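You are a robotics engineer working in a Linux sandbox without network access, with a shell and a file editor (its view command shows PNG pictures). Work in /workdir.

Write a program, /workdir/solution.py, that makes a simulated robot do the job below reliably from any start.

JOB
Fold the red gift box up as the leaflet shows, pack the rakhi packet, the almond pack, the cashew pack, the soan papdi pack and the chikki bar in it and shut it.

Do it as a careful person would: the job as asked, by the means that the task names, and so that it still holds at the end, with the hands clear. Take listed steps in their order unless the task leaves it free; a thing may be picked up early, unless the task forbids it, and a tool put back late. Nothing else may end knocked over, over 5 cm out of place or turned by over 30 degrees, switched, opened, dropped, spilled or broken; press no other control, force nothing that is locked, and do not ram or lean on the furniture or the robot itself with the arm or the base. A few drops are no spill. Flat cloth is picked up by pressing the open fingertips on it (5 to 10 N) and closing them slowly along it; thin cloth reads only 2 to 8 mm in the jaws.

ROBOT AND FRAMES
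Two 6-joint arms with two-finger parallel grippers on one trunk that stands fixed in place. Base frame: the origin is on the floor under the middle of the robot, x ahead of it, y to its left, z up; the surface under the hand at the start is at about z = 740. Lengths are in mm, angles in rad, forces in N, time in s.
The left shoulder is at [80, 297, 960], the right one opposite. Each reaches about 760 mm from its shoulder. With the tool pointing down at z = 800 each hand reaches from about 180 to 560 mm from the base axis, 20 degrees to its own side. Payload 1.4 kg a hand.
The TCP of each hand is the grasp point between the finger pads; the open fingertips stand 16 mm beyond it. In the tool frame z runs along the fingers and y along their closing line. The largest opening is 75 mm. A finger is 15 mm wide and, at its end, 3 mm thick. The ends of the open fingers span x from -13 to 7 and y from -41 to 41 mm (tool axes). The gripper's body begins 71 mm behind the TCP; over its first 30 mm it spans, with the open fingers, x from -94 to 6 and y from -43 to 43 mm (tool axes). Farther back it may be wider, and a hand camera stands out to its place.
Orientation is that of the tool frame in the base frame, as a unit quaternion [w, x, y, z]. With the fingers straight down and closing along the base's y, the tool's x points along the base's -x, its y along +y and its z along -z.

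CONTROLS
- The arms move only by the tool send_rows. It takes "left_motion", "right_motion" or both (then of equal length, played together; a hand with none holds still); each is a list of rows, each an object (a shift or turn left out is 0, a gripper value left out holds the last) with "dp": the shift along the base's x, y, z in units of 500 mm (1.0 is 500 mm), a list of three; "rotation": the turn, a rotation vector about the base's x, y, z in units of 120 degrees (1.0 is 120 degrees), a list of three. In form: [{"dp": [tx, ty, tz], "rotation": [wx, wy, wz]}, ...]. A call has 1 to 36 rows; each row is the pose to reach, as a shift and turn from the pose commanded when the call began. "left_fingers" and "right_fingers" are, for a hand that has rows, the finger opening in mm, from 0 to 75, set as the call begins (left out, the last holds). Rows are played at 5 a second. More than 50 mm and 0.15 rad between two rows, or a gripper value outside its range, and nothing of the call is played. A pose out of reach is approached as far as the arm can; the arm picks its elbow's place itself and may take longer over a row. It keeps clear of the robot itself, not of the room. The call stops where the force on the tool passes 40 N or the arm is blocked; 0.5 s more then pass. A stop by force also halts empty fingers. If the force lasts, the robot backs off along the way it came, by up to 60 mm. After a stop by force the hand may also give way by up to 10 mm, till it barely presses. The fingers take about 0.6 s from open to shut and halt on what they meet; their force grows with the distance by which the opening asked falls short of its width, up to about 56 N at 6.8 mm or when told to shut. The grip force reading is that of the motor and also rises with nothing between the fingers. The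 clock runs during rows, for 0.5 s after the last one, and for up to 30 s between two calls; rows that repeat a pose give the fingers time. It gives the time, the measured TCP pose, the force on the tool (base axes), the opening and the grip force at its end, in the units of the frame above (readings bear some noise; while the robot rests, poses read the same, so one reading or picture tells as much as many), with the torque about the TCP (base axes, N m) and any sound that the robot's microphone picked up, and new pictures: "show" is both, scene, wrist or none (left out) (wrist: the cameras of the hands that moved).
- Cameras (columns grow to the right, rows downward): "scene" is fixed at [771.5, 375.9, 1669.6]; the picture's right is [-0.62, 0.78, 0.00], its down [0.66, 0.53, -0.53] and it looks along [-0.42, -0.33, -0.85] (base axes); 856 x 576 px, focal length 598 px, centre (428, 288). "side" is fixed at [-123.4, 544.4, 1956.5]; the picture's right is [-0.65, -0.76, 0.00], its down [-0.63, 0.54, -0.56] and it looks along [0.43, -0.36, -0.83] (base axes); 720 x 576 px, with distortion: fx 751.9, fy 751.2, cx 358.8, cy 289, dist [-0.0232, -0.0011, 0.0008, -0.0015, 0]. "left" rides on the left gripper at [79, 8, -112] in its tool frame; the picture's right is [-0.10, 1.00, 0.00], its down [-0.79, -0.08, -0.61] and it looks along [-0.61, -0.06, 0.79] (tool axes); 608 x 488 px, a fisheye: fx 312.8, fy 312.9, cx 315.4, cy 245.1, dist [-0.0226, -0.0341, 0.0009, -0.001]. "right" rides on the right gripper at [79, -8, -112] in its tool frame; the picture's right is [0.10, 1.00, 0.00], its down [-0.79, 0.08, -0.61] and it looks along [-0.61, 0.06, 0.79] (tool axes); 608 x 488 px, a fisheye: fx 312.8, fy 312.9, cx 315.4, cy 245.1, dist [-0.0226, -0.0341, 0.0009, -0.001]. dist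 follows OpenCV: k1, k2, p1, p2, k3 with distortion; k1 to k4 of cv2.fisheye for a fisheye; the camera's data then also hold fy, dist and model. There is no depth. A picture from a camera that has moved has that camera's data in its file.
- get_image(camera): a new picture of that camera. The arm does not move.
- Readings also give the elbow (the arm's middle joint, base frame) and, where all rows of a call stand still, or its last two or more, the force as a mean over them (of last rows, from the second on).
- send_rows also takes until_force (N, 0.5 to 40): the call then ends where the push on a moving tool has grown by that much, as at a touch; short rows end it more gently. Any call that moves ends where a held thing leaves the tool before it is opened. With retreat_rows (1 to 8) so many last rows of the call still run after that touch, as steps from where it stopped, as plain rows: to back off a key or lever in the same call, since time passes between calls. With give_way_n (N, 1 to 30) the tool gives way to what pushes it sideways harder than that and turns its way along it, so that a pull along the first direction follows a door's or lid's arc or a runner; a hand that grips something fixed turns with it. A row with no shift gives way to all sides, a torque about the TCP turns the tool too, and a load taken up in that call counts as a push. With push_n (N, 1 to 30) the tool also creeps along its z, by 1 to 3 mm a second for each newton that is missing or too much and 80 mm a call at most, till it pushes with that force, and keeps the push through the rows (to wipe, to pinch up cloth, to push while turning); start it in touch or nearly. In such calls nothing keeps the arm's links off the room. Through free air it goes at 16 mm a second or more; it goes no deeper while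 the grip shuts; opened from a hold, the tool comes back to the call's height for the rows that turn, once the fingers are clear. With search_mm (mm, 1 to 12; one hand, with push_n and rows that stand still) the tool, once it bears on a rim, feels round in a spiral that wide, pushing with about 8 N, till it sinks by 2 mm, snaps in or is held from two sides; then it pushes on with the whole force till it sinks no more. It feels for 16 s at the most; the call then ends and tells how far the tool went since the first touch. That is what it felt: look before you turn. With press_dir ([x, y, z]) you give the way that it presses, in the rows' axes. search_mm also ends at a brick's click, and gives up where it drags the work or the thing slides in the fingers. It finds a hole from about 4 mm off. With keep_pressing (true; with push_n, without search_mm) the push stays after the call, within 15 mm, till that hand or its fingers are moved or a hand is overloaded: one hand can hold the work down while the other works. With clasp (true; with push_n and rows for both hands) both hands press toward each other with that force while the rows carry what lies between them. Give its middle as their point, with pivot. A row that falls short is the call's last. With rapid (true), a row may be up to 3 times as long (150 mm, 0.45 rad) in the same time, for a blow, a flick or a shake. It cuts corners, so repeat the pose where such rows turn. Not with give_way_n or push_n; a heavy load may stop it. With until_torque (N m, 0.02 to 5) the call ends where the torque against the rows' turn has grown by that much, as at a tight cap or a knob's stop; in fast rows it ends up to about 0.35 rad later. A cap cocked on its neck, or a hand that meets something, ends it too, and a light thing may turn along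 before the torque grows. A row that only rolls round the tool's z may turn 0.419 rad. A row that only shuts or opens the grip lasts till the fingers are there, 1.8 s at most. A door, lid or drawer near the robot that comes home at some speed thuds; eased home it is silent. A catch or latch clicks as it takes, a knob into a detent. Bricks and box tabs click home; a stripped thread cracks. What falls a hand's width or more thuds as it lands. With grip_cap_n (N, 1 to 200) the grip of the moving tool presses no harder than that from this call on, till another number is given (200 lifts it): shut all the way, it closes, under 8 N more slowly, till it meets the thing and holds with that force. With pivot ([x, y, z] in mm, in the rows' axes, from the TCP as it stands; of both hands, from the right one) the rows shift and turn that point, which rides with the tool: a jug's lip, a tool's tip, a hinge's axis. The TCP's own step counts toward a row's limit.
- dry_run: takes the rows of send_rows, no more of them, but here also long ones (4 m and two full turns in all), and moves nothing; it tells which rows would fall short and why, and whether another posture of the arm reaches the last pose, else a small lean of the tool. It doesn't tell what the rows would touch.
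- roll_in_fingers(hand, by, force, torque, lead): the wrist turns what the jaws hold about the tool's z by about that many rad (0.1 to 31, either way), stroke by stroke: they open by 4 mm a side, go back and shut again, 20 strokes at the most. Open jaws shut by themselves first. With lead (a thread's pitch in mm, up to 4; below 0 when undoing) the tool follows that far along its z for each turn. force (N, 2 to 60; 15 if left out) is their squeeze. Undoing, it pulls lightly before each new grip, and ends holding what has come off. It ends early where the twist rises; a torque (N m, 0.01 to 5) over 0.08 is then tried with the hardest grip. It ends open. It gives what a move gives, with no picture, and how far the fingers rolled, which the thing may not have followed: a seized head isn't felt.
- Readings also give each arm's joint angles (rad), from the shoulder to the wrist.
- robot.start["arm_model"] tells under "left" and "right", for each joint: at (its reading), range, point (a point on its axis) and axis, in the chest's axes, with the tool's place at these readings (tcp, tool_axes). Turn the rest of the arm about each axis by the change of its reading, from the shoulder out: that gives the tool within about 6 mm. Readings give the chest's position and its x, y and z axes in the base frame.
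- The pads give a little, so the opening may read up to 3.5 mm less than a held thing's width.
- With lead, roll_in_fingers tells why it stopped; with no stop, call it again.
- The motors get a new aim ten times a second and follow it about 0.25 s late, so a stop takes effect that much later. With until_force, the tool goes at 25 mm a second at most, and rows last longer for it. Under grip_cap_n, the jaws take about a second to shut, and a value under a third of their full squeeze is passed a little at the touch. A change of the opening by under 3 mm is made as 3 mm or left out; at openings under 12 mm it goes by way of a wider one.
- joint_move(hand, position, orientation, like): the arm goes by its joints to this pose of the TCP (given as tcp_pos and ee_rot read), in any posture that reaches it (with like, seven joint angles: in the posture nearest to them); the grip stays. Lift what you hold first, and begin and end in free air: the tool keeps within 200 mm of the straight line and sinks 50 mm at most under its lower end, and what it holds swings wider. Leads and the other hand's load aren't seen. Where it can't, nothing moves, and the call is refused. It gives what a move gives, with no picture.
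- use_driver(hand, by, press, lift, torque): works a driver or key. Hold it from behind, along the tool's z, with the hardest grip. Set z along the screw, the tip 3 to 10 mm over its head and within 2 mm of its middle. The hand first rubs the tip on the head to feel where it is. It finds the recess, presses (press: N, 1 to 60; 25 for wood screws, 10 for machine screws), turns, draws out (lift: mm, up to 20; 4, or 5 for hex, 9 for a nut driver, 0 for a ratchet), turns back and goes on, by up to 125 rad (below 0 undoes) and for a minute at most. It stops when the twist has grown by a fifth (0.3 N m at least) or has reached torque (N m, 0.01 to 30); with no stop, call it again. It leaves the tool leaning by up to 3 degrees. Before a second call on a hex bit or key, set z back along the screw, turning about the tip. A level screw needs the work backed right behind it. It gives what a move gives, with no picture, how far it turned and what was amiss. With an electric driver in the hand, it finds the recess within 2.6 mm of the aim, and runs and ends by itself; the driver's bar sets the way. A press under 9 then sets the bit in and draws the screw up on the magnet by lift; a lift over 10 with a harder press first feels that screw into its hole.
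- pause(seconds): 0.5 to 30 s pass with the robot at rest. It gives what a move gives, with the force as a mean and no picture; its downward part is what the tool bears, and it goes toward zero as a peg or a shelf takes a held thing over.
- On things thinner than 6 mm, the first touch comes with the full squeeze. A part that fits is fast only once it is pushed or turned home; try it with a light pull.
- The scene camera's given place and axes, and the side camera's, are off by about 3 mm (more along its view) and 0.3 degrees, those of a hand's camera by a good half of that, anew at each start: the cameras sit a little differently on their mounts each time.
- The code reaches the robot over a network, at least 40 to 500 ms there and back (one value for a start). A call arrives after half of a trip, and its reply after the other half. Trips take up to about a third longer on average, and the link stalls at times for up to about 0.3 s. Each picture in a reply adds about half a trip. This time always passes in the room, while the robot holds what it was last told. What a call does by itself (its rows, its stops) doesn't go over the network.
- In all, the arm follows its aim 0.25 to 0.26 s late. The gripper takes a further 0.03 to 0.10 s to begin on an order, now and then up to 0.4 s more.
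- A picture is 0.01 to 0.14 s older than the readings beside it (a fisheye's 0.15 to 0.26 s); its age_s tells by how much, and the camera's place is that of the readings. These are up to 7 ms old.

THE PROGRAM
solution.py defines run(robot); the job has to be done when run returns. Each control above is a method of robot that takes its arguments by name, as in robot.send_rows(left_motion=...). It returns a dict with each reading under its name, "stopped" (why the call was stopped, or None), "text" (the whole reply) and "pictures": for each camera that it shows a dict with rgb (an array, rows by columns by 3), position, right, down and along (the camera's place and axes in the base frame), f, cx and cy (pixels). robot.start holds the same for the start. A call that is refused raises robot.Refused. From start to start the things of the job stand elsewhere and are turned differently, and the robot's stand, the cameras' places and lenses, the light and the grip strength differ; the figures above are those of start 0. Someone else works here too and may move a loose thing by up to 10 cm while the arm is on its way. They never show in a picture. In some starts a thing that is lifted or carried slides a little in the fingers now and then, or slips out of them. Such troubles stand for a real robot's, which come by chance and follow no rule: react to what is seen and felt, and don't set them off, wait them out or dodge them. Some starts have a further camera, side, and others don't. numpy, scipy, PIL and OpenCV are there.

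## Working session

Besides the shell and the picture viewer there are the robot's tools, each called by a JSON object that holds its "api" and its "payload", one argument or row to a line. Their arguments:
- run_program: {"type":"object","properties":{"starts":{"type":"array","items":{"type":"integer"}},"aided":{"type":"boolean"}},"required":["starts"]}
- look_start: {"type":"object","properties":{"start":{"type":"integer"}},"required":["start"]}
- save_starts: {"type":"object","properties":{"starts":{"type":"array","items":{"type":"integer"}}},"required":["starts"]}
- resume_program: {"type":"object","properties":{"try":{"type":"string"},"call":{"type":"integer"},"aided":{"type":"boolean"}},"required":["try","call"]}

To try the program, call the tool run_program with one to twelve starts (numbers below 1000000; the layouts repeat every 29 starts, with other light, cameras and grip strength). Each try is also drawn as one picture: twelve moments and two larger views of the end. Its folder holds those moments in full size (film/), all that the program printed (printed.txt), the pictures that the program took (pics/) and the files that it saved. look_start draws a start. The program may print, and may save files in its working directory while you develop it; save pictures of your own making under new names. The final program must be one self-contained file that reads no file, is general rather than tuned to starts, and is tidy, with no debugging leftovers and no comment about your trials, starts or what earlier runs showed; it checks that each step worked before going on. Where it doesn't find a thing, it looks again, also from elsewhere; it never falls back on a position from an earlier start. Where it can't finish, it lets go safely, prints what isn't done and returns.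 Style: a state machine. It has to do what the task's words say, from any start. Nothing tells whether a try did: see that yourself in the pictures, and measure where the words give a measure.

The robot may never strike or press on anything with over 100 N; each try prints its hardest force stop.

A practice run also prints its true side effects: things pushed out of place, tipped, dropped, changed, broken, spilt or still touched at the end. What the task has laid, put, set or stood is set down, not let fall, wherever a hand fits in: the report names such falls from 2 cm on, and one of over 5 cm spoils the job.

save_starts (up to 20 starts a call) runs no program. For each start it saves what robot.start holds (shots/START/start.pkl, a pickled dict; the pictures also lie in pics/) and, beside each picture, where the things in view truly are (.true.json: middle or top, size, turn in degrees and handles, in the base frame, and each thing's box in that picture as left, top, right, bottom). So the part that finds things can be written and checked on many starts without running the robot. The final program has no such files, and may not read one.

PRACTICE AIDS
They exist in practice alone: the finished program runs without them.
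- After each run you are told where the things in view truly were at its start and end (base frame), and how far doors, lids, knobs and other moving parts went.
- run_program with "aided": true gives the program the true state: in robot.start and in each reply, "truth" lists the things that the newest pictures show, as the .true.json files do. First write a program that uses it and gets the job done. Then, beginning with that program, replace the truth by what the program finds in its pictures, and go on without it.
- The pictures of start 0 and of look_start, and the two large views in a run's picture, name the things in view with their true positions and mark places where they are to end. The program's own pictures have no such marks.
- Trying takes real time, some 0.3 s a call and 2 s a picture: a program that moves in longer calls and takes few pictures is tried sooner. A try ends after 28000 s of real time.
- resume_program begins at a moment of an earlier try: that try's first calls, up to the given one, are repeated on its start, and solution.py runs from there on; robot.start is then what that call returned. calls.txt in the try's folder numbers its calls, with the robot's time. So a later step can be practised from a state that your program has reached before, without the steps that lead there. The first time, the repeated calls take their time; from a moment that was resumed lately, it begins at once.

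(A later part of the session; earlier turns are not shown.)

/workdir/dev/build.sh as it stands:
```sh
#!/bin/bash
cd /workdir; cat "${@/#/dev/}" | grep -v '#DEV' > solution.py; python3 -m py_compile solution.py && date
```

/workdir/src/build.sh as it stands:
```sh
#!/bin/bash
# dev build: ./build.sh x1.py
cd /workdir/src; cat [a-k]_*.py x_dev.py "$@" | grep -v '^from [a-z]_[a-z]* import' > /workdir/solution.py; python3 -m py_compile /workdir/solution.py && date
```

View /tmp/a.png

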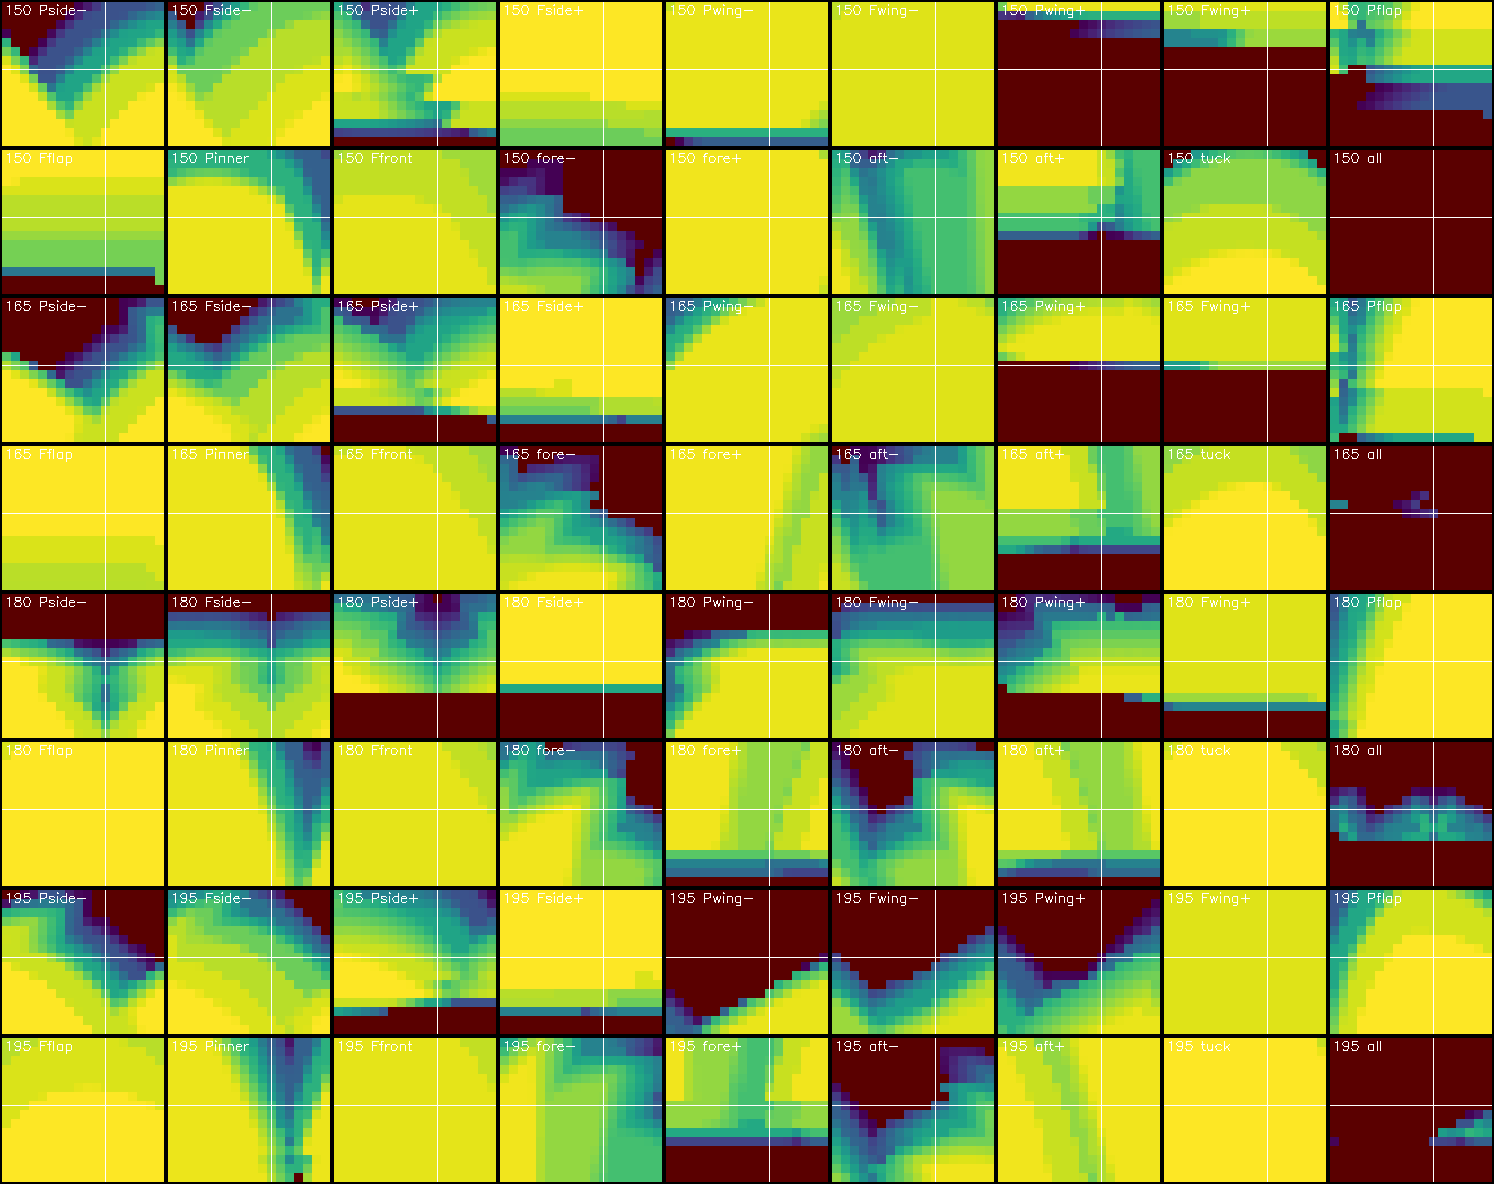

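```bash
cd /workdir/src; wc -l *.py build.sh; cat a_kin.py b_cam.py c_carton.py
```

```text
  174 a_kin.py
   71 b_cam.py
  115 c_carton.py
  183 d_track.py
   35 dv.py
  275 e_arms.py
  402 f_fold.py
   24 mock.py
   22 t1.py
   14 t2.py
   15 t3.py
   31 t4.py
   16 x1.py
   51 x_dev.py
    3 build.sh
 1431 total
"""Folds the gift box up from its flat blank, packs the five gifts in it and shuts it."""
import heapq
from itertools import product

import cv2
import numpy as np
from scipy.spatial.distance import cdist
from scipy.spatial.transform import Rotation

# ---------------------------------------------------------------- geometry

X, Y, Z = np.eye(3)
rad, deg = np.radians, np.degrees
TABLE = 740.0
CROSS = np.array([np.cross(np.eye(3), axis).ravel() for axis in np.eye(3)])


def norm(v):
    return np.linalg.norm(v, axis=-1)


def unit(v):
    return v / (norm(v)[..., None] + 1e-12)


def wrap(a):
    return (a + np.pi) % (2 * np.pi) - np.pi


def skew(v):
    return (v @ CROSS).reshape(*np.shape(v), 3)


def spin(v):
    """Rotation matrices of rotation vectors."""
    a = norm(v)[..., None, None] + 1e-12
    k = skew(v) / a
    return np.eye(3) + np.sin(a) * k + (1 - np.cos(a)) * k @ k


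def about(axis, a):
    return spin(np.asarray(a, float)[..., None] * axis)


def rotvec(R):
    return Rotation.from_matrix(R).as_rotvec()


def flip(R):
    return np.swapaxes(R, -1, -2)


def apply(R, v):
    return (R @ np.asarray(v, float)[..., None])[..., 0]


def frame(p, R=np.eye(3), point=np.zeros(3)):
    """The poses (4 x 4) with axes R that bring their own point to p."""
    p = np.asarray(p, float) - apply(R, point)
    T = np.zeros((*p.shape[:-1], 4, 4))
    T[..., :3, :3], T[..., :3, 3], T[..., 3, 3] = R, p, 1
    return T


def place(T, point):
    return apply(T[..., :3, :3], point) + T[..., :3, 3]


def local(T, p):
    return apply(flip(T[..., :3, :3]), p - T[..., :3, 3])


def shifted(T, by):
    return frame(T[..., :3, 3] + by, T[..., :3, :3])


def blend(A, B, t, point):
    """Poses between A and B along which the given tool point goes straight."""
    a, b = place(A, point), place(B, point)
    turn = rotvec(B[:3, :3] @ A[:3, :3].T)
    return frame(a + t[:, None] * (b - a), spin(t[:, None] * turn) @ A[:3, :3], point)


def apart(A, B):
    return norm(A[:3, 3] - B[:3, 3]), norm(rotvec(B[:3, :3] @ A[:3, :3].T))


# ---------------------------------------------------------------- the arms' build

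HANDS = ("left", "right")
SIDE = {"left": 1, "right": -1}
DOWN = np.diag([-1.0, 1, -1])
FLANGE = np.array([[0.0, 0, 1], [0, 1, 0], [-1, 0, 0]])
WRIST = np.array([44.0, 0, 166.3])
TIP = np.array([1.0, 0, 16])
UPPER, FORE = 264.0, np.array([245.0, 0, 60])
LOW = np.array([-2.5, -1.536, -1.536, -1.536, -1.536, -2.059])
HIGH = np.array([2.5, 2.059, 1.483, 1.536, 1.536, 2.059])
STIFFNESS = np.array([80, 80, 80, 10.5, 10.5, 10.5]) * 900  # N mm a rad
FRICTION_LAG = np.array([3, 10.5, 5, 4.3, 5, 4.6]) / 1000  # rad


def shoulder(hand):
    return np.array([60.0, 300 * SIDE[hand], 960])


def chain(hand, q):
    """The tool's pose, and a point on and the direction of each joint's axis."""
    R = about(Z, q[..., 0])
    start = shoulder(hand) + 20 * R[..., 0]
    axes = [R[..., 2]] + [R[..., 1]] * 3
    R = R @ about(Y, q[..., 1])
    elbow = start + UPPER * R[..., 2]
    R = R @ about(Y, q[..., 2])
    knuckle = elbow + R @ FORE
    R = R @ about(Y, q[..., 3])
    wrist = knuckle + 74 * R[..., 0]
    axes.append(R[..., 2])
    R = R @ about(Z, q[..., 4])
    axes.append(R[..., 0])
    R = R @ about(X, q[..., 5]) @ FLANGE
    points = [shoulder(hand) + 0 * start, start, elbow, knuckle, wrist, wrist]
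    return frame(wrist + R @ WRIST, R), np.stack(points, -2), np.stack(axes, -2)


def solve_joints(hand, T):
    """Joint angles for tool poses, and how far (about rad) they stay from every limit."""
    w = place(T, -WRIST) - shoulder(hand)
    heading = np.arctan2(w[..., 1], w[..., 0])
    M = about(Z, -heading) @ T[..., :3, :3] @ FLANGE.T
    pitch = np.arctan2(-M[..., 2, 0], M[..., 0, 0])
    r = norm(w[..., :2]) - 20 - 74 * np.cos(pitch)
    z = w[..., 2] + 74 * np.sin(pitch)
    fore, span = norm(FORE), np.hypot(r, z)
    bend = np.arccos(np.clip((span**2 - UPPER**2 - fore**2) / (2 * UPPER * fore), -1, 1))
    lift = np.arctan2(r, z) - np.arctan2(fore * np.sin(bend), UPPER + fore * np.cos(bend))
    elbow = bend - np.arctan2(FORE[0], FORE[2])
    q = np.stack([heading, lift, elbow, pitch - lift - elbow, np.arcsin(np.clip(M[..., 1, 0], -1, 1)),
                  np.arctan2(-M[..., 1, 2], M[..., 1, 1])], -1)
    return q, np.minimum(np.minimum(q - LOW, HIGH - q).min(-1), (UPPER + fore - 8 - span) / 100)


def read_joints(hand, reply):
    q, s = reply[hand + "_joint angles"], SIDE[hand]
    return np.array([-s * q[0], q[1], q[3] - np.pi / 2, q[4], s * (q[5] - np.pi / 2), -s * q[6]])


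def read_pose(hand, reply):
    R = Rotation.from_quat(np.roll(reply[hand + "_ee_rot"], -1)).as_matrix()
    return frame(reply[hand + "_tcp_pos"], R)


# Balls (x, z, radius in the tool frame) that fill a finger, the fingertip first.
FINGER = np.array([(0.5, 12, 4), (1, 0, 5), (-13, 2, 4), (0, -14, 6), (-14, -12, 6), (-27, -12, 5), (-1, -31, 8),
                   (-21, -29, 8), (-42, -28, 7), (-4, -52, 11), (-31, -50, 11), (-59, -42, 9), (-80, -56, 12)], float)
PALM = [(x, y, -91, 21) for x in (-74, -44, -14) for y in (-23, 0, 23)]
PALM += [(-44, 0, -128, 40), (-44, 0, -166, 40), (15, 0, -128, 14), (45, 0, -128, 14)]
TIP_BALLS = 6


def balls(hand, q, opening):
    """Centres and radii of balls that fill the arm; the first TIP_BALLS are the ends of the fingers."""
    T, points, axes = chain(hand, q)
    own = [(x, s * (opening / 2 + 0.7 * r), z, r) for x, z, r in FINGER for s in (1, -1)]
    own = np.array(own + PALM + [(79, 8 * SIDE[hand], -114, 23)])
    centres = [place(T[..., None, :, :], own[:, :3]), points[..., 4:5, :] + axes[..., 4:5, :] * [[30], [56]]]
    radii = [own[:, 3], [36, 34]]
    for joint, count, radius in ((4, 2, 40), (3, 5, 46), (2, 4, 50)):
        a, b = points[..., joint, None, :], points[..., joint - 1, None, :]
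        centres.append(a + (b - a) * np.linspace(0, 1, count + 1)[1:, None])
        radii.append([radius] * count)
    return np.concatenate(centres, -2), np.concatenate(radii)


from a_kin import *  #DEV
# ---------------------------------------------------------------- cameras


class View:
    """One picture with its lens, and its camera's pose (x right, y down, z ahead)."""

    def __init__(self, name, picture):
        self.name, self.rgb = name, picture["rgb"]
        self.fisheye = picture.get("model") == "fisheye"
        self.focal = np.array([picture["f"], picture.get("fy", picture["f"])])
        self.centre = np.array([picture["cx"], picture["cy"]])
        self.dist = np.array(picture.get("dist", np.zeros(5)), float)
        axes = np.array([picture["right"], picture["down"], picture["along"]], float).T
        self.told = self.pose = frame(picture["position"], Rotation.from_matrix(axes).as_matrix())
        self.smooth = cv2.GaussianBlur(self.rgb.astype("f4"), (0, 0), 0.7)

    @property
    def eye(self):
        return self.pose[:3, 3]

    def distort(self, x, y):
        k1, k2, p1, p2, k3 = self.dist
        r2 = x * x + y * y
        s = 1 + r2 * (k1 + r2 * (k2 + r2 * k3))
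        return np.stack([x * s + 2 * p1 * x * y + p2 * (r2 + 2 * x * x),
                         y * s + 2 * p2 * x * y + p1 * (r2 + 2 * y * y)], -1)

    def fisheye_gain(self, angle):
        return 1 + sum(k * angle ** (2 * i + 2) for i, k in enumerate(self.dist))

    def project(self, points):
        q = (points - self.eye) @ self.pose[:3, :3]
        if self.fisheye:
            angle = np.minimum(np.arctan2(norm(q[..., :2]), q[..., 2]), 1.3)
            xy = unit(q[..., :2]) * (angle * self.fisheye_gain(angle))[..., None]
        else:
            depth = np.maximum(q[..., 2], 0.7 * norm(q[..., :2]) + 1e-6)
            xy = self.distort(q[..., 0] / depth, q[..., 1] / depth)
        return xy * self.focal + self.centre

    def rays(self, pixels):
        xy = (pixels - self.centre) / self.focal
        if self.fisheye:
            angle = norm(xy)
            for _ in range(5):
                angle = np.minimum(norm(xy) / self.fisheye_gain(angle), 1.3)
            q = np.concatenate([unit(xy) * np.sin(angle)[..., None], np.cos(angle)[..., None]], -1)
        else:
            flat = xy
            for _ in range(4):
                flat = flat + xy - self.distort(flat[..., 0], flat[..., 1])
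            q = unit(np.concatenate([flat, np.ones_like(flat[..., :1])], -1))
        return q @ self.pose[:3, :3].T

    def shows(self, pixels, border=5):
        inside = ((pixels > border) & (pixels < np.array(self.rgb.shape[1::-1]) - border)).all(-1)
        return inside & (norm((pixels - self.centre) / self.focal) < 0.955) if self.fisheye else inside

    def sample(self, pixels):
        uv = (pixels - 0.5).astype("f4")
        return cv2.remap(self.smooth, uv[..., 0], uv[..., 1], cv2.INTER_LINEAR, borderMode=cv2.BORDER_REPLICATE)

    def behind(self, points, centres, radii):
        """Which of the points lie behind one of the balls."""
        way, to = points - self.eye, centres - self.eye
        along = unit(way) @ to.T
        miss = (to**2).sum(1) - along**2
        return ((miss < radii**2) & (along > 0) & (along - radii < norm(way)[:, None])).any(1)


from b_cam import *  #DEV
# ---------------------------------------------------------------- the carton
# Box frame: origin on the table under the middle of the floor, y toward the lid.

CARD = 2.8
WALL = 53.1


def mirrored(half):
    return half + [(-x, y) for x, y in half[::-1]]


def cut_blank():
    """For each panel: its parent, its outline, the middle of its crease and the way from there to its free edge."""
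    tab = [(39.5, -198.3), (40.5, -201.3), (71.5, -201.3), (72.5, -198.3)]
    panels = {
        "floor": (None, mirrored([(101.5, -86.6), (101.5, 86.5)]), None, None),
        "front": ("floor", mirrored([(102.5, -139.7), (102.5, -86.6)]), (0, -86.6), (0, -1)),
        "top": ("front", mirrored([(99, -146.4), (99.5, -139.7)]), (0, -139.7), (0, -1)),
        "inner": ("top", mirrored(tab + [(96, -198.3), (99, -146.4)]), (0, -146.4), (0, -1)),
        "back": ("floor", mirrored([(101.3, 86.5), (101.3, 139.5)]), (0, 86.5), (0, 1)),
        "lid": ("back", mirrored([(97.2, 139.5), (97.2, 302.7)]), (0, 139.5), (0, 1)),
        "flap": ("lid", mirrored([(93, 302.7), (80.5, 347.6)]), (0, 302.7), (0, 1)),
    }
    side = [(101.5, -83.3), (154.7, -83.3), (154.7, 83.3), (101.5, 83.3)]
    ear = [(105, 83.3), (152.8, 83.3), (152.8, 124), (143.3, 143.6), (105, 143.6)]
    wing = [(97.2, 146), (104, 147.3), (112, 152.3), (121, 160.5), (131, 174), (142.2, 195), (142.2, 278.5),
            (97.2, 296.5)]
    for s, sign in ((1, "+"), (-1, "-")):
        panels["side" + sign] = ("floor", np.multiply(side, (s, 1)), (s * 101.5, 0), (s, 0))
        for e, name in ((-1, "fore"), (1, "aft")):
            panels[name + sign] = ("side" + sign, np.multiply(ear, (s, e)), (s * 128.9, e * 83.3), (0, e))
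        panels["wing" + sign] = ("lid", np.multiply(wing, (s, 1)), (s * 97.2, 236), (s, 0))
    return panels


class Panel:
    def __init__(self, name, parent, outline, crease, way):
        self.name, self.parent, self.outline = name, parent, np.array(outline, float)
        low, high = self.outline.min(0), self.outline.max(0)
        self.middle, self.half = np.append((low + high) / 2, 0), np.append(high - low, CARD) / 2
        self.mask = np.zeros((1200, 700), "u1")
        cv2.fillPoly(self.mask, [np.round((self.outline + [175, 220]) * 32).astype("i4")], 1, shift=4)
        if parent:
            way = np.append(way, 0.0)
            self.crease = frame(np.append(crease, 0), np.c_[way, np.cross(Z, way), Z])
            self.length = ((self.outline - crease) @ way[:2]).max() - 3 * (name == "inner")  # less its tabs

    def covers(self, points):
        i = np.clip(np.round((points[:, :2] + [175, 220]) * 2), 0, [699, 1199]).astype(int)
        return self.mask[i[:, 1], i[:, 0]] > 0


PANELS = {name: Panel(name, *data) for name, data in cut_blank().items()}
NAMES = list(PANELS)
FOLDS = NAMES[1:]
SLOT = np.array([(39.5, -82.2), (39.5, -77.6), (72.5, -77.6), (72.5, -82.2)])


def lineage(name):
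    return [name] + lineage(PANELS[name].parent) if name else []


def family(name):
    return [other for other in NAMES if name in lineage(other)]


def cut_edges(step=5.0):
    """Points along the blank's cut edges: panel number, place, outward normal."""
    rows = []
    loops = [(i, panel.outline, 1) for i, panel in enumerate(PANELS.values())]
    for i, loop, outward in loops + [(0, SLOT * (s, 1), -1) for s in (1, -1)]:
        after = np.roll(loop, -1, 0)
        hand = outward * np.sign(np.sum(loop[:, 0] * after[:, 1] - loop[:, 1] * after[:, 0]))
        for a, b in zip(loop, after):
            count = int(norm(b - a) / step)
            normal = unit(b - a)[::-1] * (hand, -hand)
            rows += [(i, *(a + (b - a) * (k + 0.5) / count), 0, *normal, 0) for k in range(count)]
    rows = np.array(rows)
    beyond = rows[:, 1:4] + rows[:, 4:]
    free = ~np.any([p.covers(beyond) & (rows[:, 0] != i) for i, p in enumerate(PANELS.values())], 0)
    return rows[free, 0].astype(int), rows[free, 1:4], rows[free, 4:]


EDGE_PANEL, EDGE_POINT, EDGE_NORMAL = cut_edges()
MOVES_WITH = np.array([[fold in lineage(name) for fold in FOLDS] for name in NAMES])


def panel_frames(box, angles):
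    """For each panel the pose that takes its points on the flat blank into the room."""
    frames = {"floor": shifted(box, Z * CARD / 2)}
    for name in FOLDS:
        crease = PANELS[name].crease
        fold = frame(crease[:3, 3], about(crease[:3, 1], -angles[name]), crease[:3, 3])
        frames[name] = frames[PANELS[name].parent] @ fold
    return frames


def card_depth(frames, eye, rays):
    """How far each ray goes till it meets the carton."""
    depth = np.full(len(rays), np.inf)
    for name, T in frames.items():
        start, way = local(T, eye), rays @ T[:3, :3]
        face = np.sign(start[2]) * CARD / 2
        t = np.clip((face - start[2]) / np.where(abs(way[:, 2]) < 1e-6, 1e-6, way[:, 2]), -1, 1e4)
        meets = (t > 0) & (t < depth) & PANELS[name].covers(start + way * t[:, None])
        depth[meets] = t[meets]
    return depth


def rest_angle(folded):
    """Where a crease springs back to after it has been folded that far."""
    return 0.58 * max(folded - rad(12), 0)
```

```bash
cd /workdir/src; cat d_track.py e_arms.py
```

```text
from c_carton import *  #DEV
# ---------------------------------------------------------------- tracking

POSE, ANGLES = slice(0, 3), slice(3, 17)
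CAMERA = {"left": slice(17, 41), "right": slice(41, 65), "scene": slice(65, 71), "side": slice(71, 77)}
# A hand's errors: joint zeros, shift and tilt of its shoulder, its camera's mount, and what holds only nearby.
HAND_DOUBT = [0.02, 0.02, 0.02, 0.04, 0.04, 0.05] + [9] * 3 + [0.015] * 3 + [1.5] * 3 + [0.003] * 3
NEARBY_DOUBT = np.array([1.0] * 3 + [0.0035] * 3)
FIXED_DOUBT = [4] * 3 + [0.005] * 3


def error_basis(hand, q):
    """How the hand's first twelve errors shift and turn the tool; and the tool's pose as read."""
    T, points, axes = chain(hand, q)
    arms = T[..., None, :3, 3] - points
    joints = flip(np.concatenate([np.cross(axes, arms), axes], -1))
    mount = np.zeros_like(joints) + np.eye(6)
    mount[..., :3, 3:] = -skew(arms[..., 0, :])
    return np.concatenate([joints, mount], -1), T


def nudged(T, twist):
    return frame(T[..., :3, 3] + twist[..., :3], spin(twist[..., 3:]) @ T[..., :3, :3])


def find_red_edges(view, pixels, normals, reach):
    """Along each normal, how far off (px) red card ends, and whether it does so clearly."""
    steps = np.arange(-reach.max() - 4, reach.max() + 4.01, 0.5)
    lines = pixels[:, None] + normals[:, None] * steps[:, None]
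    across = normals[:, None, ::-1] * (1, -1)
    colour = sum(view.sample(lines + k * across) for k in (-2.5, 0, 2.5)) / 3
    excess = colour[..., 0] - colour[..., 1]
    red = np.clip(((colour[..., 0] - colour[..., 1:].max(-1)) / (colour[..., 0] + 12) - 0.2) / 0.2, 0, 1)
    red[~view.shows(lines, 1)] = np.nan
    i = np.arange(8, len(steps) - 8)
    score = np.mean([red[:, i - k] for k in range(2, 8)], 0) - np.min([red[:, i + k] for k in range(1, 6)], 0)
    score += 0.1 * (excess[:, i - 2] - excess[:, i + 2]) / (abs(excess[:, i - 4]) + 10)
    score -= 0.2 * abs(steps[i]) / reach[:, None] + 9 * (abs(steps[i]) > reach[:, None])
    score = np.nan_to_num(score, nan=-1)
    j = i[score.argmax(1)]
    profile = np.take_along_axis(excess, j[:, None] + np.arange(-7, 8), 1)
    inside = profile[:, :3].mean(1, keepdims=True)
    profile[:, 7:] = np.minimum.accumulate(profile[:, 7:], 1)
    share = np.clip((profile - profile[:, -1:]) / np.maximum(inside - profile[:, -1:], 1), 0, 1)
    return steps[j] + (share.sum(1) - 7.5) / 2, score.max(1) > 0.45


class Tracker:
    """A Kalman filter over the carton's pose and folds and the errors of hands and cameras, fed by card edges."""

    def __init__(self):
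        doubt = [1, 1, 1] + [0.01] * 14 + (HAND_DOUBT + list(NEARBY_DOUBT)) * 2 + FIXED_DOUBT * 2
        self.x, self.cov = np.zeros(len(doubt)), np.diag(np.square(doubt))
        self.seen_at = {hand: np.zeros(6) for hand in HANDS}

    @property
    def box(self):
        return frame([*self.x[:2], TABLE], about(Z, self.x[2]))

    @property
    def angles(self):
        return dict(zip(FOLDS, self.x[ANGLES]))

    def frames(self, **angles):
        return panel_frames(self.box, {**self.angles, **angles})

    def assume(self, index, value, doubt):
        self.x[index], self.cov[index, :], self.cov[:, index] = value, 0, 0
        self.cov[index, index] = np.square(doubt)

    def assume_fold(self, name, angle, doubt):
        self.assume(3 + FOLDS.index(name), angle, doubt)

    def fold_doubt(self, name):
        return np.sqrt(self.cov.diagonal()[3 + FOLDS.index(name)])

    def loosen(self, shift, folds=rad(0.5)):
        """The carton may have moved by about that many mm."""
        self.cov[range(17), range(17)] += np.square([shift, shift, shift / 150] + [folds] * 14)

    def nearness(self, hand, q):
        return np.exp(-((q - self.seen_at[hand]) ** 2).sum(-1) / 0.5)

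    def hand_error(self, hand, q):
        basis, T = error_basis(hand, q)
        errors = self.x[CAMERA[hand]]
        return basis @ errors[:12] + self.nearness(hand, q)[..., None] * errors[18:], T

    def true_pose(self, hand, q):
        twist, T = self.hand_error(hand, q)
        return nudged(T, twist)

    def joints(self, hand, T):
        """The joint readings at which the tool truly stands at T, and their margin."""
        q, margin = solve_joints(hand, T)
        for _ in range(2):
            q, margin = solve_joints(hand, nudged(T, -self.hand_error(hand, q)[0]))
        return q, margin

    def aim(self, view):
        """Corrects the view's pose; returns how its shift and turn depend on its camera's errors."""
        errors = self.x[CAMERA[view.name]]
        if view.name not in HANDS:
            view.pose = nudged(view.told, errors)
            return np.eye(6)
        basis, T = error_basis(view.name, view.q)
        mount, lever = np.kron(np.eye(2), T[:3, :3]), np.eye(6)
        lever[:3, 3:] = -skew(view.told[:3, 3] - T[:3, 3])
        view.pose = self.true_pose(view.name, view.q) @ np.linalg.inv(T) @ nudged(view.told, mount @ errors[12:18])
        return np.hstack([lever @ basis, mount, lever])

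    def edges(self, view, hiding):
        """The red faces' borders that the view should show: panel, point, pixel, normal, pixels a mm."""
        frames = self.frames()
        T = np.array(list(frames.values()))[EDGE_PANEL]
        sight = local(T, view.eye) - EDGE_POINT
        own = EDGE_POINT + np.sign(sight[:, 2:]) * Z * CARD / 2
        points = place(T, own)
        pixels = view.project(points)
        slope = np.stack([view.project(points + axis) - pixels for axis in (X, Y, Z)], -1)
        normals = unit(apply(slope @ T[:, :3, :3], np.cross(EDGE_NORMAL, Z))[:, ::-1] * (1, -1))
        outward = (apply(slope @ T[:, :3, :3], EDGE_NORMAL) * normals).sum(1)
        normals *= np.sign(outward)[:, None]
        slope = apply(flip(slope), normals)
        cut_width = -(slope * T[:, :3, 2]).sum(1) * np.sign(sight[:, 2]) * CARD
        good = view.shows(pixels) & (abs(outward) > 0.14) & ~view.behind(points, *hiding)
        good &= card_depth(frames, view.eye, unit(points - view.eye)) > norm(sight) - 4
        clear = np.all([np.isinf(card_depth(frames, view.eye, view.rays(pixels + k * normals))) for k in (2, 4)], 0)
        good &= clear | (cut_width > 2.5)
        return EDGE_PANEL[good], own[good], pixels[good], normals[good], slope[good]

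    def sensitivity(self, view, panel, own, slope):
        """The edge points in the room, and how their pixels move with the state."""
        frames = self.frames()
        points = place(np.array(list(frames.values()))[panel], own)
        J = np.zeros((len(points), len(self.x)))
        J[:, :2], J[:, 2] = slope[:, :2], np.cross(points - self.box[:3, 3], slope)[:, 2]
        creases = np.array([frames[name] @ PANELS[name].crease for name in FOLDS])
        levers = np.cross(points[:, None] - creases[:, :3, 3], slope[:, None])
        J[:, ANGLES] = -(levers * creases[:, :3, 1]).sum(-1) * MOVES_WITH[panel]
        camera = self.aim(view)
        J[:, CAMERA[view.name]] = -np.hstack([slope, np.cross(points - view.eye, slope)]) @ camera
        return points, J

    def move_on(self, hand, q):
        """Errors that held only near the last picture's posture fade."""
        keep, i = self.nearness(hand, q), np.arange(CAMERA[hand].stop - 6, CAMERA[hand].stop)
        self.x[i] *= keep
        self.cov[i] *= keep
        self.cov[:, i] *= keep
        self.cov[i, i] += (1.05 - keep**2) * NEARBY_DOUBT**2
        self.seen_at[hand] = q

    def see(self, view, hiding):
        """Fits the state to a picture; returns the share of the expected edge points that were found."""
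        if view.name in HANDS:
            self.move_on(view.name, view.q)
        prior, information, share, cov = self.x.copy(), np.linalg.inv(self.cov), 0.0, self.cov
        for limit in (45, 24, 12, 6, 3, 3):
            self.aim(view)
            panel, own, pixels, normals, slope = self.edges(view, hiding(view))
            if len(panel) < 10:
                return 0.0
            J = self.sensitivity(view, panel, own, slope)[1]
            reach = np.clip(2 + 2.5 * np.sqrt(((J @ self.cov) * J).sum(1)), 3, limit)
            if reach.max() < limit / 2:
                continue
            offsets, found = find_red_edges(view, pixels, normals, reach)
            target = (pixels * normals).sum(1) + offsets
            noise = np.maximum(0.7, reach / 4)
            for _ in range(3):
                points, J = self.sensitivity(view, panel, own, slope)
                miss = target - (view.project(points) * normals).sum(1)
                weight = found / (noise**2 + miss**2) / 4
                cov = np.linalg.inv(information + (J.T * weight) @ J)
                self.x += cov @ (J.T @ (weight * miss) - information @ (self.x - prior))
            share = np.mean(found & (abs(miss) < 1.5))
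        self.cov = (cov + cov.T) / 2
        self.aim(view)
        view.fit = panel, pixels, normals, offsets, found  #DEV
        return share


from d_track import *  #DEV
# ---------------------------------------------------------------- moving the arms

NO_FORCE = np.zeros(3)
SHELF = frame([40, 0, 860]), np.array([140, 415, 36])
TRUNK = frame([0, 0, 1200]), np.array([90, 150, 330])


class Trouble(Exception):
    """A step could not be done as planned."""


def load_offset(hand, q, force, tip):
    """How far the soft joints must be told beyond q for the tool point to push with that force."""
    T, points, axes = chain(hand, q)
    levers = np.cross(axes, place(T, tip)[..., None, :] - points)
    return apply(levers, force) / STIFFNESS


class Arm:
    """One arm, moved in true poses: its errors, friction and softness are made up for."""

    def __init__(self, rig, hand):
        self.rig, self.hand, self.tracker = rig, hand, rig.tracker
        self.reset()

    def reset(self):
        self.sent = read_pose(self.hand, self.rig.reply)
        self.aim = self.wish = self.q
        self.push, self.tip, self.lag, self.trim = NO_FORCE, TIP, np.zeros(6), np.zeros(6)

    @property
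    def q(self):
        return solve_joints(self.hand, read_pose(self.hand, self.rig.reply))[0]

    @property
    def pose(self):
        return self.tracker.true_pose(self.hand, self.q)

    @property
    def goal(self):
        return self.tracker.true_pose(self.hand, self.aim)

    @property
    def opening(self):
        return self.rig.reply[self.hand + "_gripper_width"]

    @property
    def squeeze(self):
        return self.rig.reply[self.hand + "_finger_force"]

    @property
    def force(self):
        return np.array(self.rig.reply[self.hand + "_contact_force"])

    @property
    def other(self):
        return self.rig.arms[1 - HANDS.index(self.hand)]

    def balls(self, poses=None, opening=None):
        q = solve_joints(self.hand, self.pose if poses is None else poses)[0]
        return balls(self.hand, q, self.opening if opening is None else opening)

    def drive(self, q, forces, tip, rest=1, fingers=None, cap=None, look=False):
        """Plays a path of joint readings, with a push at the tool point; tells whether it ran to its end."""
        rows, last = [], self.sent
        for wish in q + self.trim + load_offset(self.hand, q, forces, tip):
            self.lag = np.clip(self.lag + (wish - self.wish) / 0.002, -1, 1)
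            self.wish = wish
            T = chain(self.hand, np.clip(wish + self.lag * FRICTION_LAG, LOW, HIGH))[0]
            count = int(np.max(np.divide(apart(last, T), (49, 0.147)))) + 1
            rows += list(blend(last, T, np.arange(1, count + 1) / count, np.zeros(3)))
            last = T
        rows += [last] * rest
        self.aim, self.push, self.tip = q[-1], np.broadcast_to(forces, (len(q), 3))[-1], tip
        for first in range(0, len(rows), 36):
            part = np.array(rows[first:first + 36])
            shifts = (part[:, :3, 3] - self.sent[:3, 3]) / 500
            turns = rotvec(part[:, :3, :3] @ self.sent[:3, :3].T) / rad(120)
            order = {self.hand + "_motion": [{"dp": s.tolist(), "rotation": t.tolist()} for s, t in zip(shifts, turns)]}
            if fingers is not None and first == 0:
                order.update({self.hand + "_fingers": float(np.clip(fingers, 0, 75)), "grip_cap_n": cap or 200})
            if look and first + 36 >= len(rows):
                order["show"] = "wrist"
            self.sent = part[-1]
            reply = self.rig.call(self.rig.robot.send_rows, **order)
            if reply["stopped"] or "out of reach" in reply["text"]:
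                log("STOP", self.hand, reply["stopped"], [l[:200] for l in reply["text"].split("\n") if "reach" in l])  #DEV
                self.reset()
                return False
        return True

    def glide(self, poses, forces=NO_FORCE, tip=TIP, step=30, turn=0.12, **how):
        """Moves through true poses, the tool point going straight from one to the next."""
        poses = np.reshape(poses, (-1, 4, 4))
        path, pushes, A, a = [], [], self.goal, self.push
        for B, b in zip(poses, np.broadcast_to(forces, (len(poses), 3))):
            count = int(max(norm(place(B, tip) - place(A, tip)) / step, apart(A, B)[1] / turn, norm(b - a) / (3 if norm(b) > norm(a) else 6))) + 1
            t = np.arange(1, count + 1) / count
            path.append(blend(A, B, t, tip))
            pushes.append(a + t[:, None] * (b - a))
            A, a = B, b
        return self.drive(self.tracker.joints(self.hand, np.concatenate(path))[0], np.concatenate(pushes), tip, **how)

    def stay(self, rest=1, **how):
        return self.drive(self.aim[None], self.push, self.tip, rest, **how)

    def settle(self, within=2.0, tries=2):
        """Takes out what the arm, in free air, has come to rest off its goal."""
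        for _ in range(tries):
            if norm(place(self.pose, self.tip) - place(self.goal, self.tip)) < within:
                return
            miss = self.aim - self.q
            self.trim = self.trim + np.clip(miss, -0.02, 0.02) * (abs(miss) > 0.0025)
            self.stay(0)

    def rise(self, by=70, **how):
        return self.glide(shifted(self.goal, Z * by), rest=int("look" in how), **how)

    def room(self, poses, opening, skip=(), tips=True):
        """For each pose, the least gap (mm) between this arm and the things around."""
        centres, radii = self.balls(poses, opening)
        gap = (centres[..., TIP_BALLS:, 2] - radii[TIP_BALLS:]).min(-1) - TABLE + 4
        if not tips:
            centres, radii = centres[..., TIP_BALLS:, :], radii[TIP_BALLS:]
        for T, half in self.rig.solids(skip):
            outside = np.maximum(abs((centres - T[:3, 3]) @ T[:3, :3]) - half, 0)
            gap = np.minimum(gap, (norm(outside) - radii).min(-1))
        return gap

    def gap_to(self, poses, opening, others):
        """For each pose, the least gap between this arm and the given balls."""
        (centres, radii), (far, far_radii) = self.balls(poses, opening), others
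        far_radii = np.broadcast_to(far_radii, far.shape[:-1]).ravel()
        gaps = (cdist(centres.reshape(-1, 3), far.reshape(-1, 3)) - far_radii).min(1)
        return (gaps.reshape(centres.shape[:-1]) - radii).min(-1)

    def parking(self):
        side = SIDE[self.hand]
        return frame([310, 310 * side, 930], DOWN)

    def route(self, target, opening, start=None, others=None):
        """Joint postures that lead to the target without touching anything, or None."""
        start = self.goal if start is None else start
        others = others or self.other.balls()

        def gaps(q):
            T = self.tracker.true_pose(self.hand, q)
            low = T[:, 2, 3] - TABLE - 20 - self.rig.load(self)
            return np.minimum.reduce([self.room(T, opening), self.gap_to(T, opening, others) - 4, low])

        ends = np.array([start, target])
        stops = [ends, self.parking()[None]] + [shifted(ends, Z * up + way) for up, way in DETOURS[self.hand]]
        nodes, margins = self.tracker.joints(self.hand, np.concatenate(stops))
        room = gaps(nodes)
        usable = [i for i in range(1, len(nodes)) if i == 1 or (margins[i] > 0.03 and room[i] > 12)]
        queue, reached = [(0.0, 0.0, [0])], set()
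        while queue:
            _, spent, path = heapq.heappop(queue)
            i = path[-1]
            if i in reached:
                continue
            if len(path) > 1:
                a, b = nodes[path[-2]], nodes[i]
                t = np.linspace(0, 1, int(abs(b - a).max() / 0.05) + 3)
                needed = np.minimum(12, np.minimum(room[path[-2]] - 2 + 60 * t, room[i] - 2 + 60 * (1 - t)))
                if (gaps(a + (b - a) * t[:, None]) < needed).any():
                    continue
            if i == 1:
                return nodes[path]
            reached.add(i)
            for j in usable:
                cost = spent + norm(nodes[j] - nodes[i]) + 0.2
                heapq.heappush(queue, (cost + norm(nodes[1] - nodes[j]), cost, path + [j]))
        return None

    def follow(self, nodes, **how):
        """Runs through joint postures at the pace that the rows allow."""
        path = []
        for a, b in zip(nodes, nodes[1:]):
            T = chain(self.hand, np.linspace(a, b, 9))[0]
            count = int(8 * max(np.max(np.divide(apart(A, B), (40, 0.135))) for A, B in zip(T, T[1:]))) + 1
            path.append(np.linspace(a, b, count + 1)[1:])
        self.trim = np.zeros(6)
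        if not self.drive(np.concatenate(path), NO_FORCE, TIP, **how):
            raise Trouble(f"the {self.hand} arm was stopped on its way")

    def travel(self, target, opening=None, **how):
        """Goes to a pose in free air, sending the other arm away if it is in the way."""
        width = self.opening if opening is None else max(opening, self.opening)
        nodes = self.route(target, width) if self.gap_to(target, width, self.other.balls()) > 6 else None
        if nodes is None and not self.other.push.any():
            self.other.park()
            nodes = self.route(target, width)
        if nodes is None:
            raise Trouble(f"no free way for the {self.hand} arm")
        self.follow(nodes, **{"rest": 0, "fingers": opening, **how})

    def park(self):
        if apart(self.goal, self.parking())[0] > 30:
            nodes = self.route(self.parking(), self.opening)
            if nodes is None:
                raise Trouble(f"the {self.hand} arm cannot withdraw")
            self.follow(nodes, rest=0)


DETOURS = {hand: [(up, np.array([x, y * SIDE[hand], 0])) for up in (60, 130) for x, y in
                  ((0, 0), (-70, 0), (70, 0), (0, 100), (-60, 200), (60, 100))] for hand in HANDS}


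class Rig:
    """The robot, what it knows of the scene, and the calls between the two."""

    def __init__(self, robot):
        self.robot, self.reply = robot, robot.start
        self.tracker = Tracker()
        self.arms = [Arm(self, hand) for hand in HANDS]
        self.packs, self.furniture, self.carried = {}, [SHELF, TRUNK], {}
        self.share, self.table_edge = {}, 180.0

    def call(self, control, **order):
        reply = control(**order)
        self.reply = {**self.reply, **reply}
        record(self, order, reply)  #DEV
        for name, picture in (reply.get("pictures") or {}).items():
            self.see(self.view(name, picture))
        return reply

    def view(self, name, picture):
        view = View(name, picture)
        if name in HANDS:
            view.q = self.arms[HANDS.index(name)].q
        return view

    def see(self, view):
        self.share[view.name] = self.tracker.see(view, self.hiding)
        seen(self, view)  #DEV

    def snap(self, *names):
        for name in names:
            if name in self.robot.start["pictures"] or name in HANDS:
                self.call(self.robot.get_image, camera=name)

    def hiding(self, view):
        """Balls that cover what stands in front of the carton."""
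        rows = []
        for arm in self.arms:
            centres, radii = arm.balls()
            keep = norm(centres - view.eye) > radii + 12
            rows.append(np.c_[centres, radii + (4 if arm.hand == view.name else 8)][keep])
        for T, half in self.solids(NAMES, furniture=False):
            spots = np.array([(x, y, 0) for x in np.linspace(-0.8, 0.8, 5) for y in (-0.55, 0, 0.55)]) * half
            rows.append(np.c_[place(T, spots), np.full(len(spots), 18)])
        rows = np.vstack(rows)
        return rows[:, :3], rows[:, 3]

    def solids(self, skip=(), furniture=True):
        """Boxes (pose, half size) that the arms must not touch."""
        boxes = [(pack.pose, pack.size / 2) for name, pack in self.packs.items()
                 if name not in skip and name not in self.carried.values()]
        for name, T in self.tracker.frames().items():
            panel = PANELS[name]
            T = T @ frame(panel.middle)
            if name not in skip and T[2, 3] + abs(T[2, :3]) @ panel.half > TABLE + 9:
                boxes.append((T, panel.half))
        return boxes + self.furniture * furniture

    def supported(self, point, by=0):
        return point[..., 0] > self.table_edge + by

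    def load(self, arm):
        """The extra height that an arm needs for what it carries."""
        return 15 if arm.hand in self.carried else 0
```

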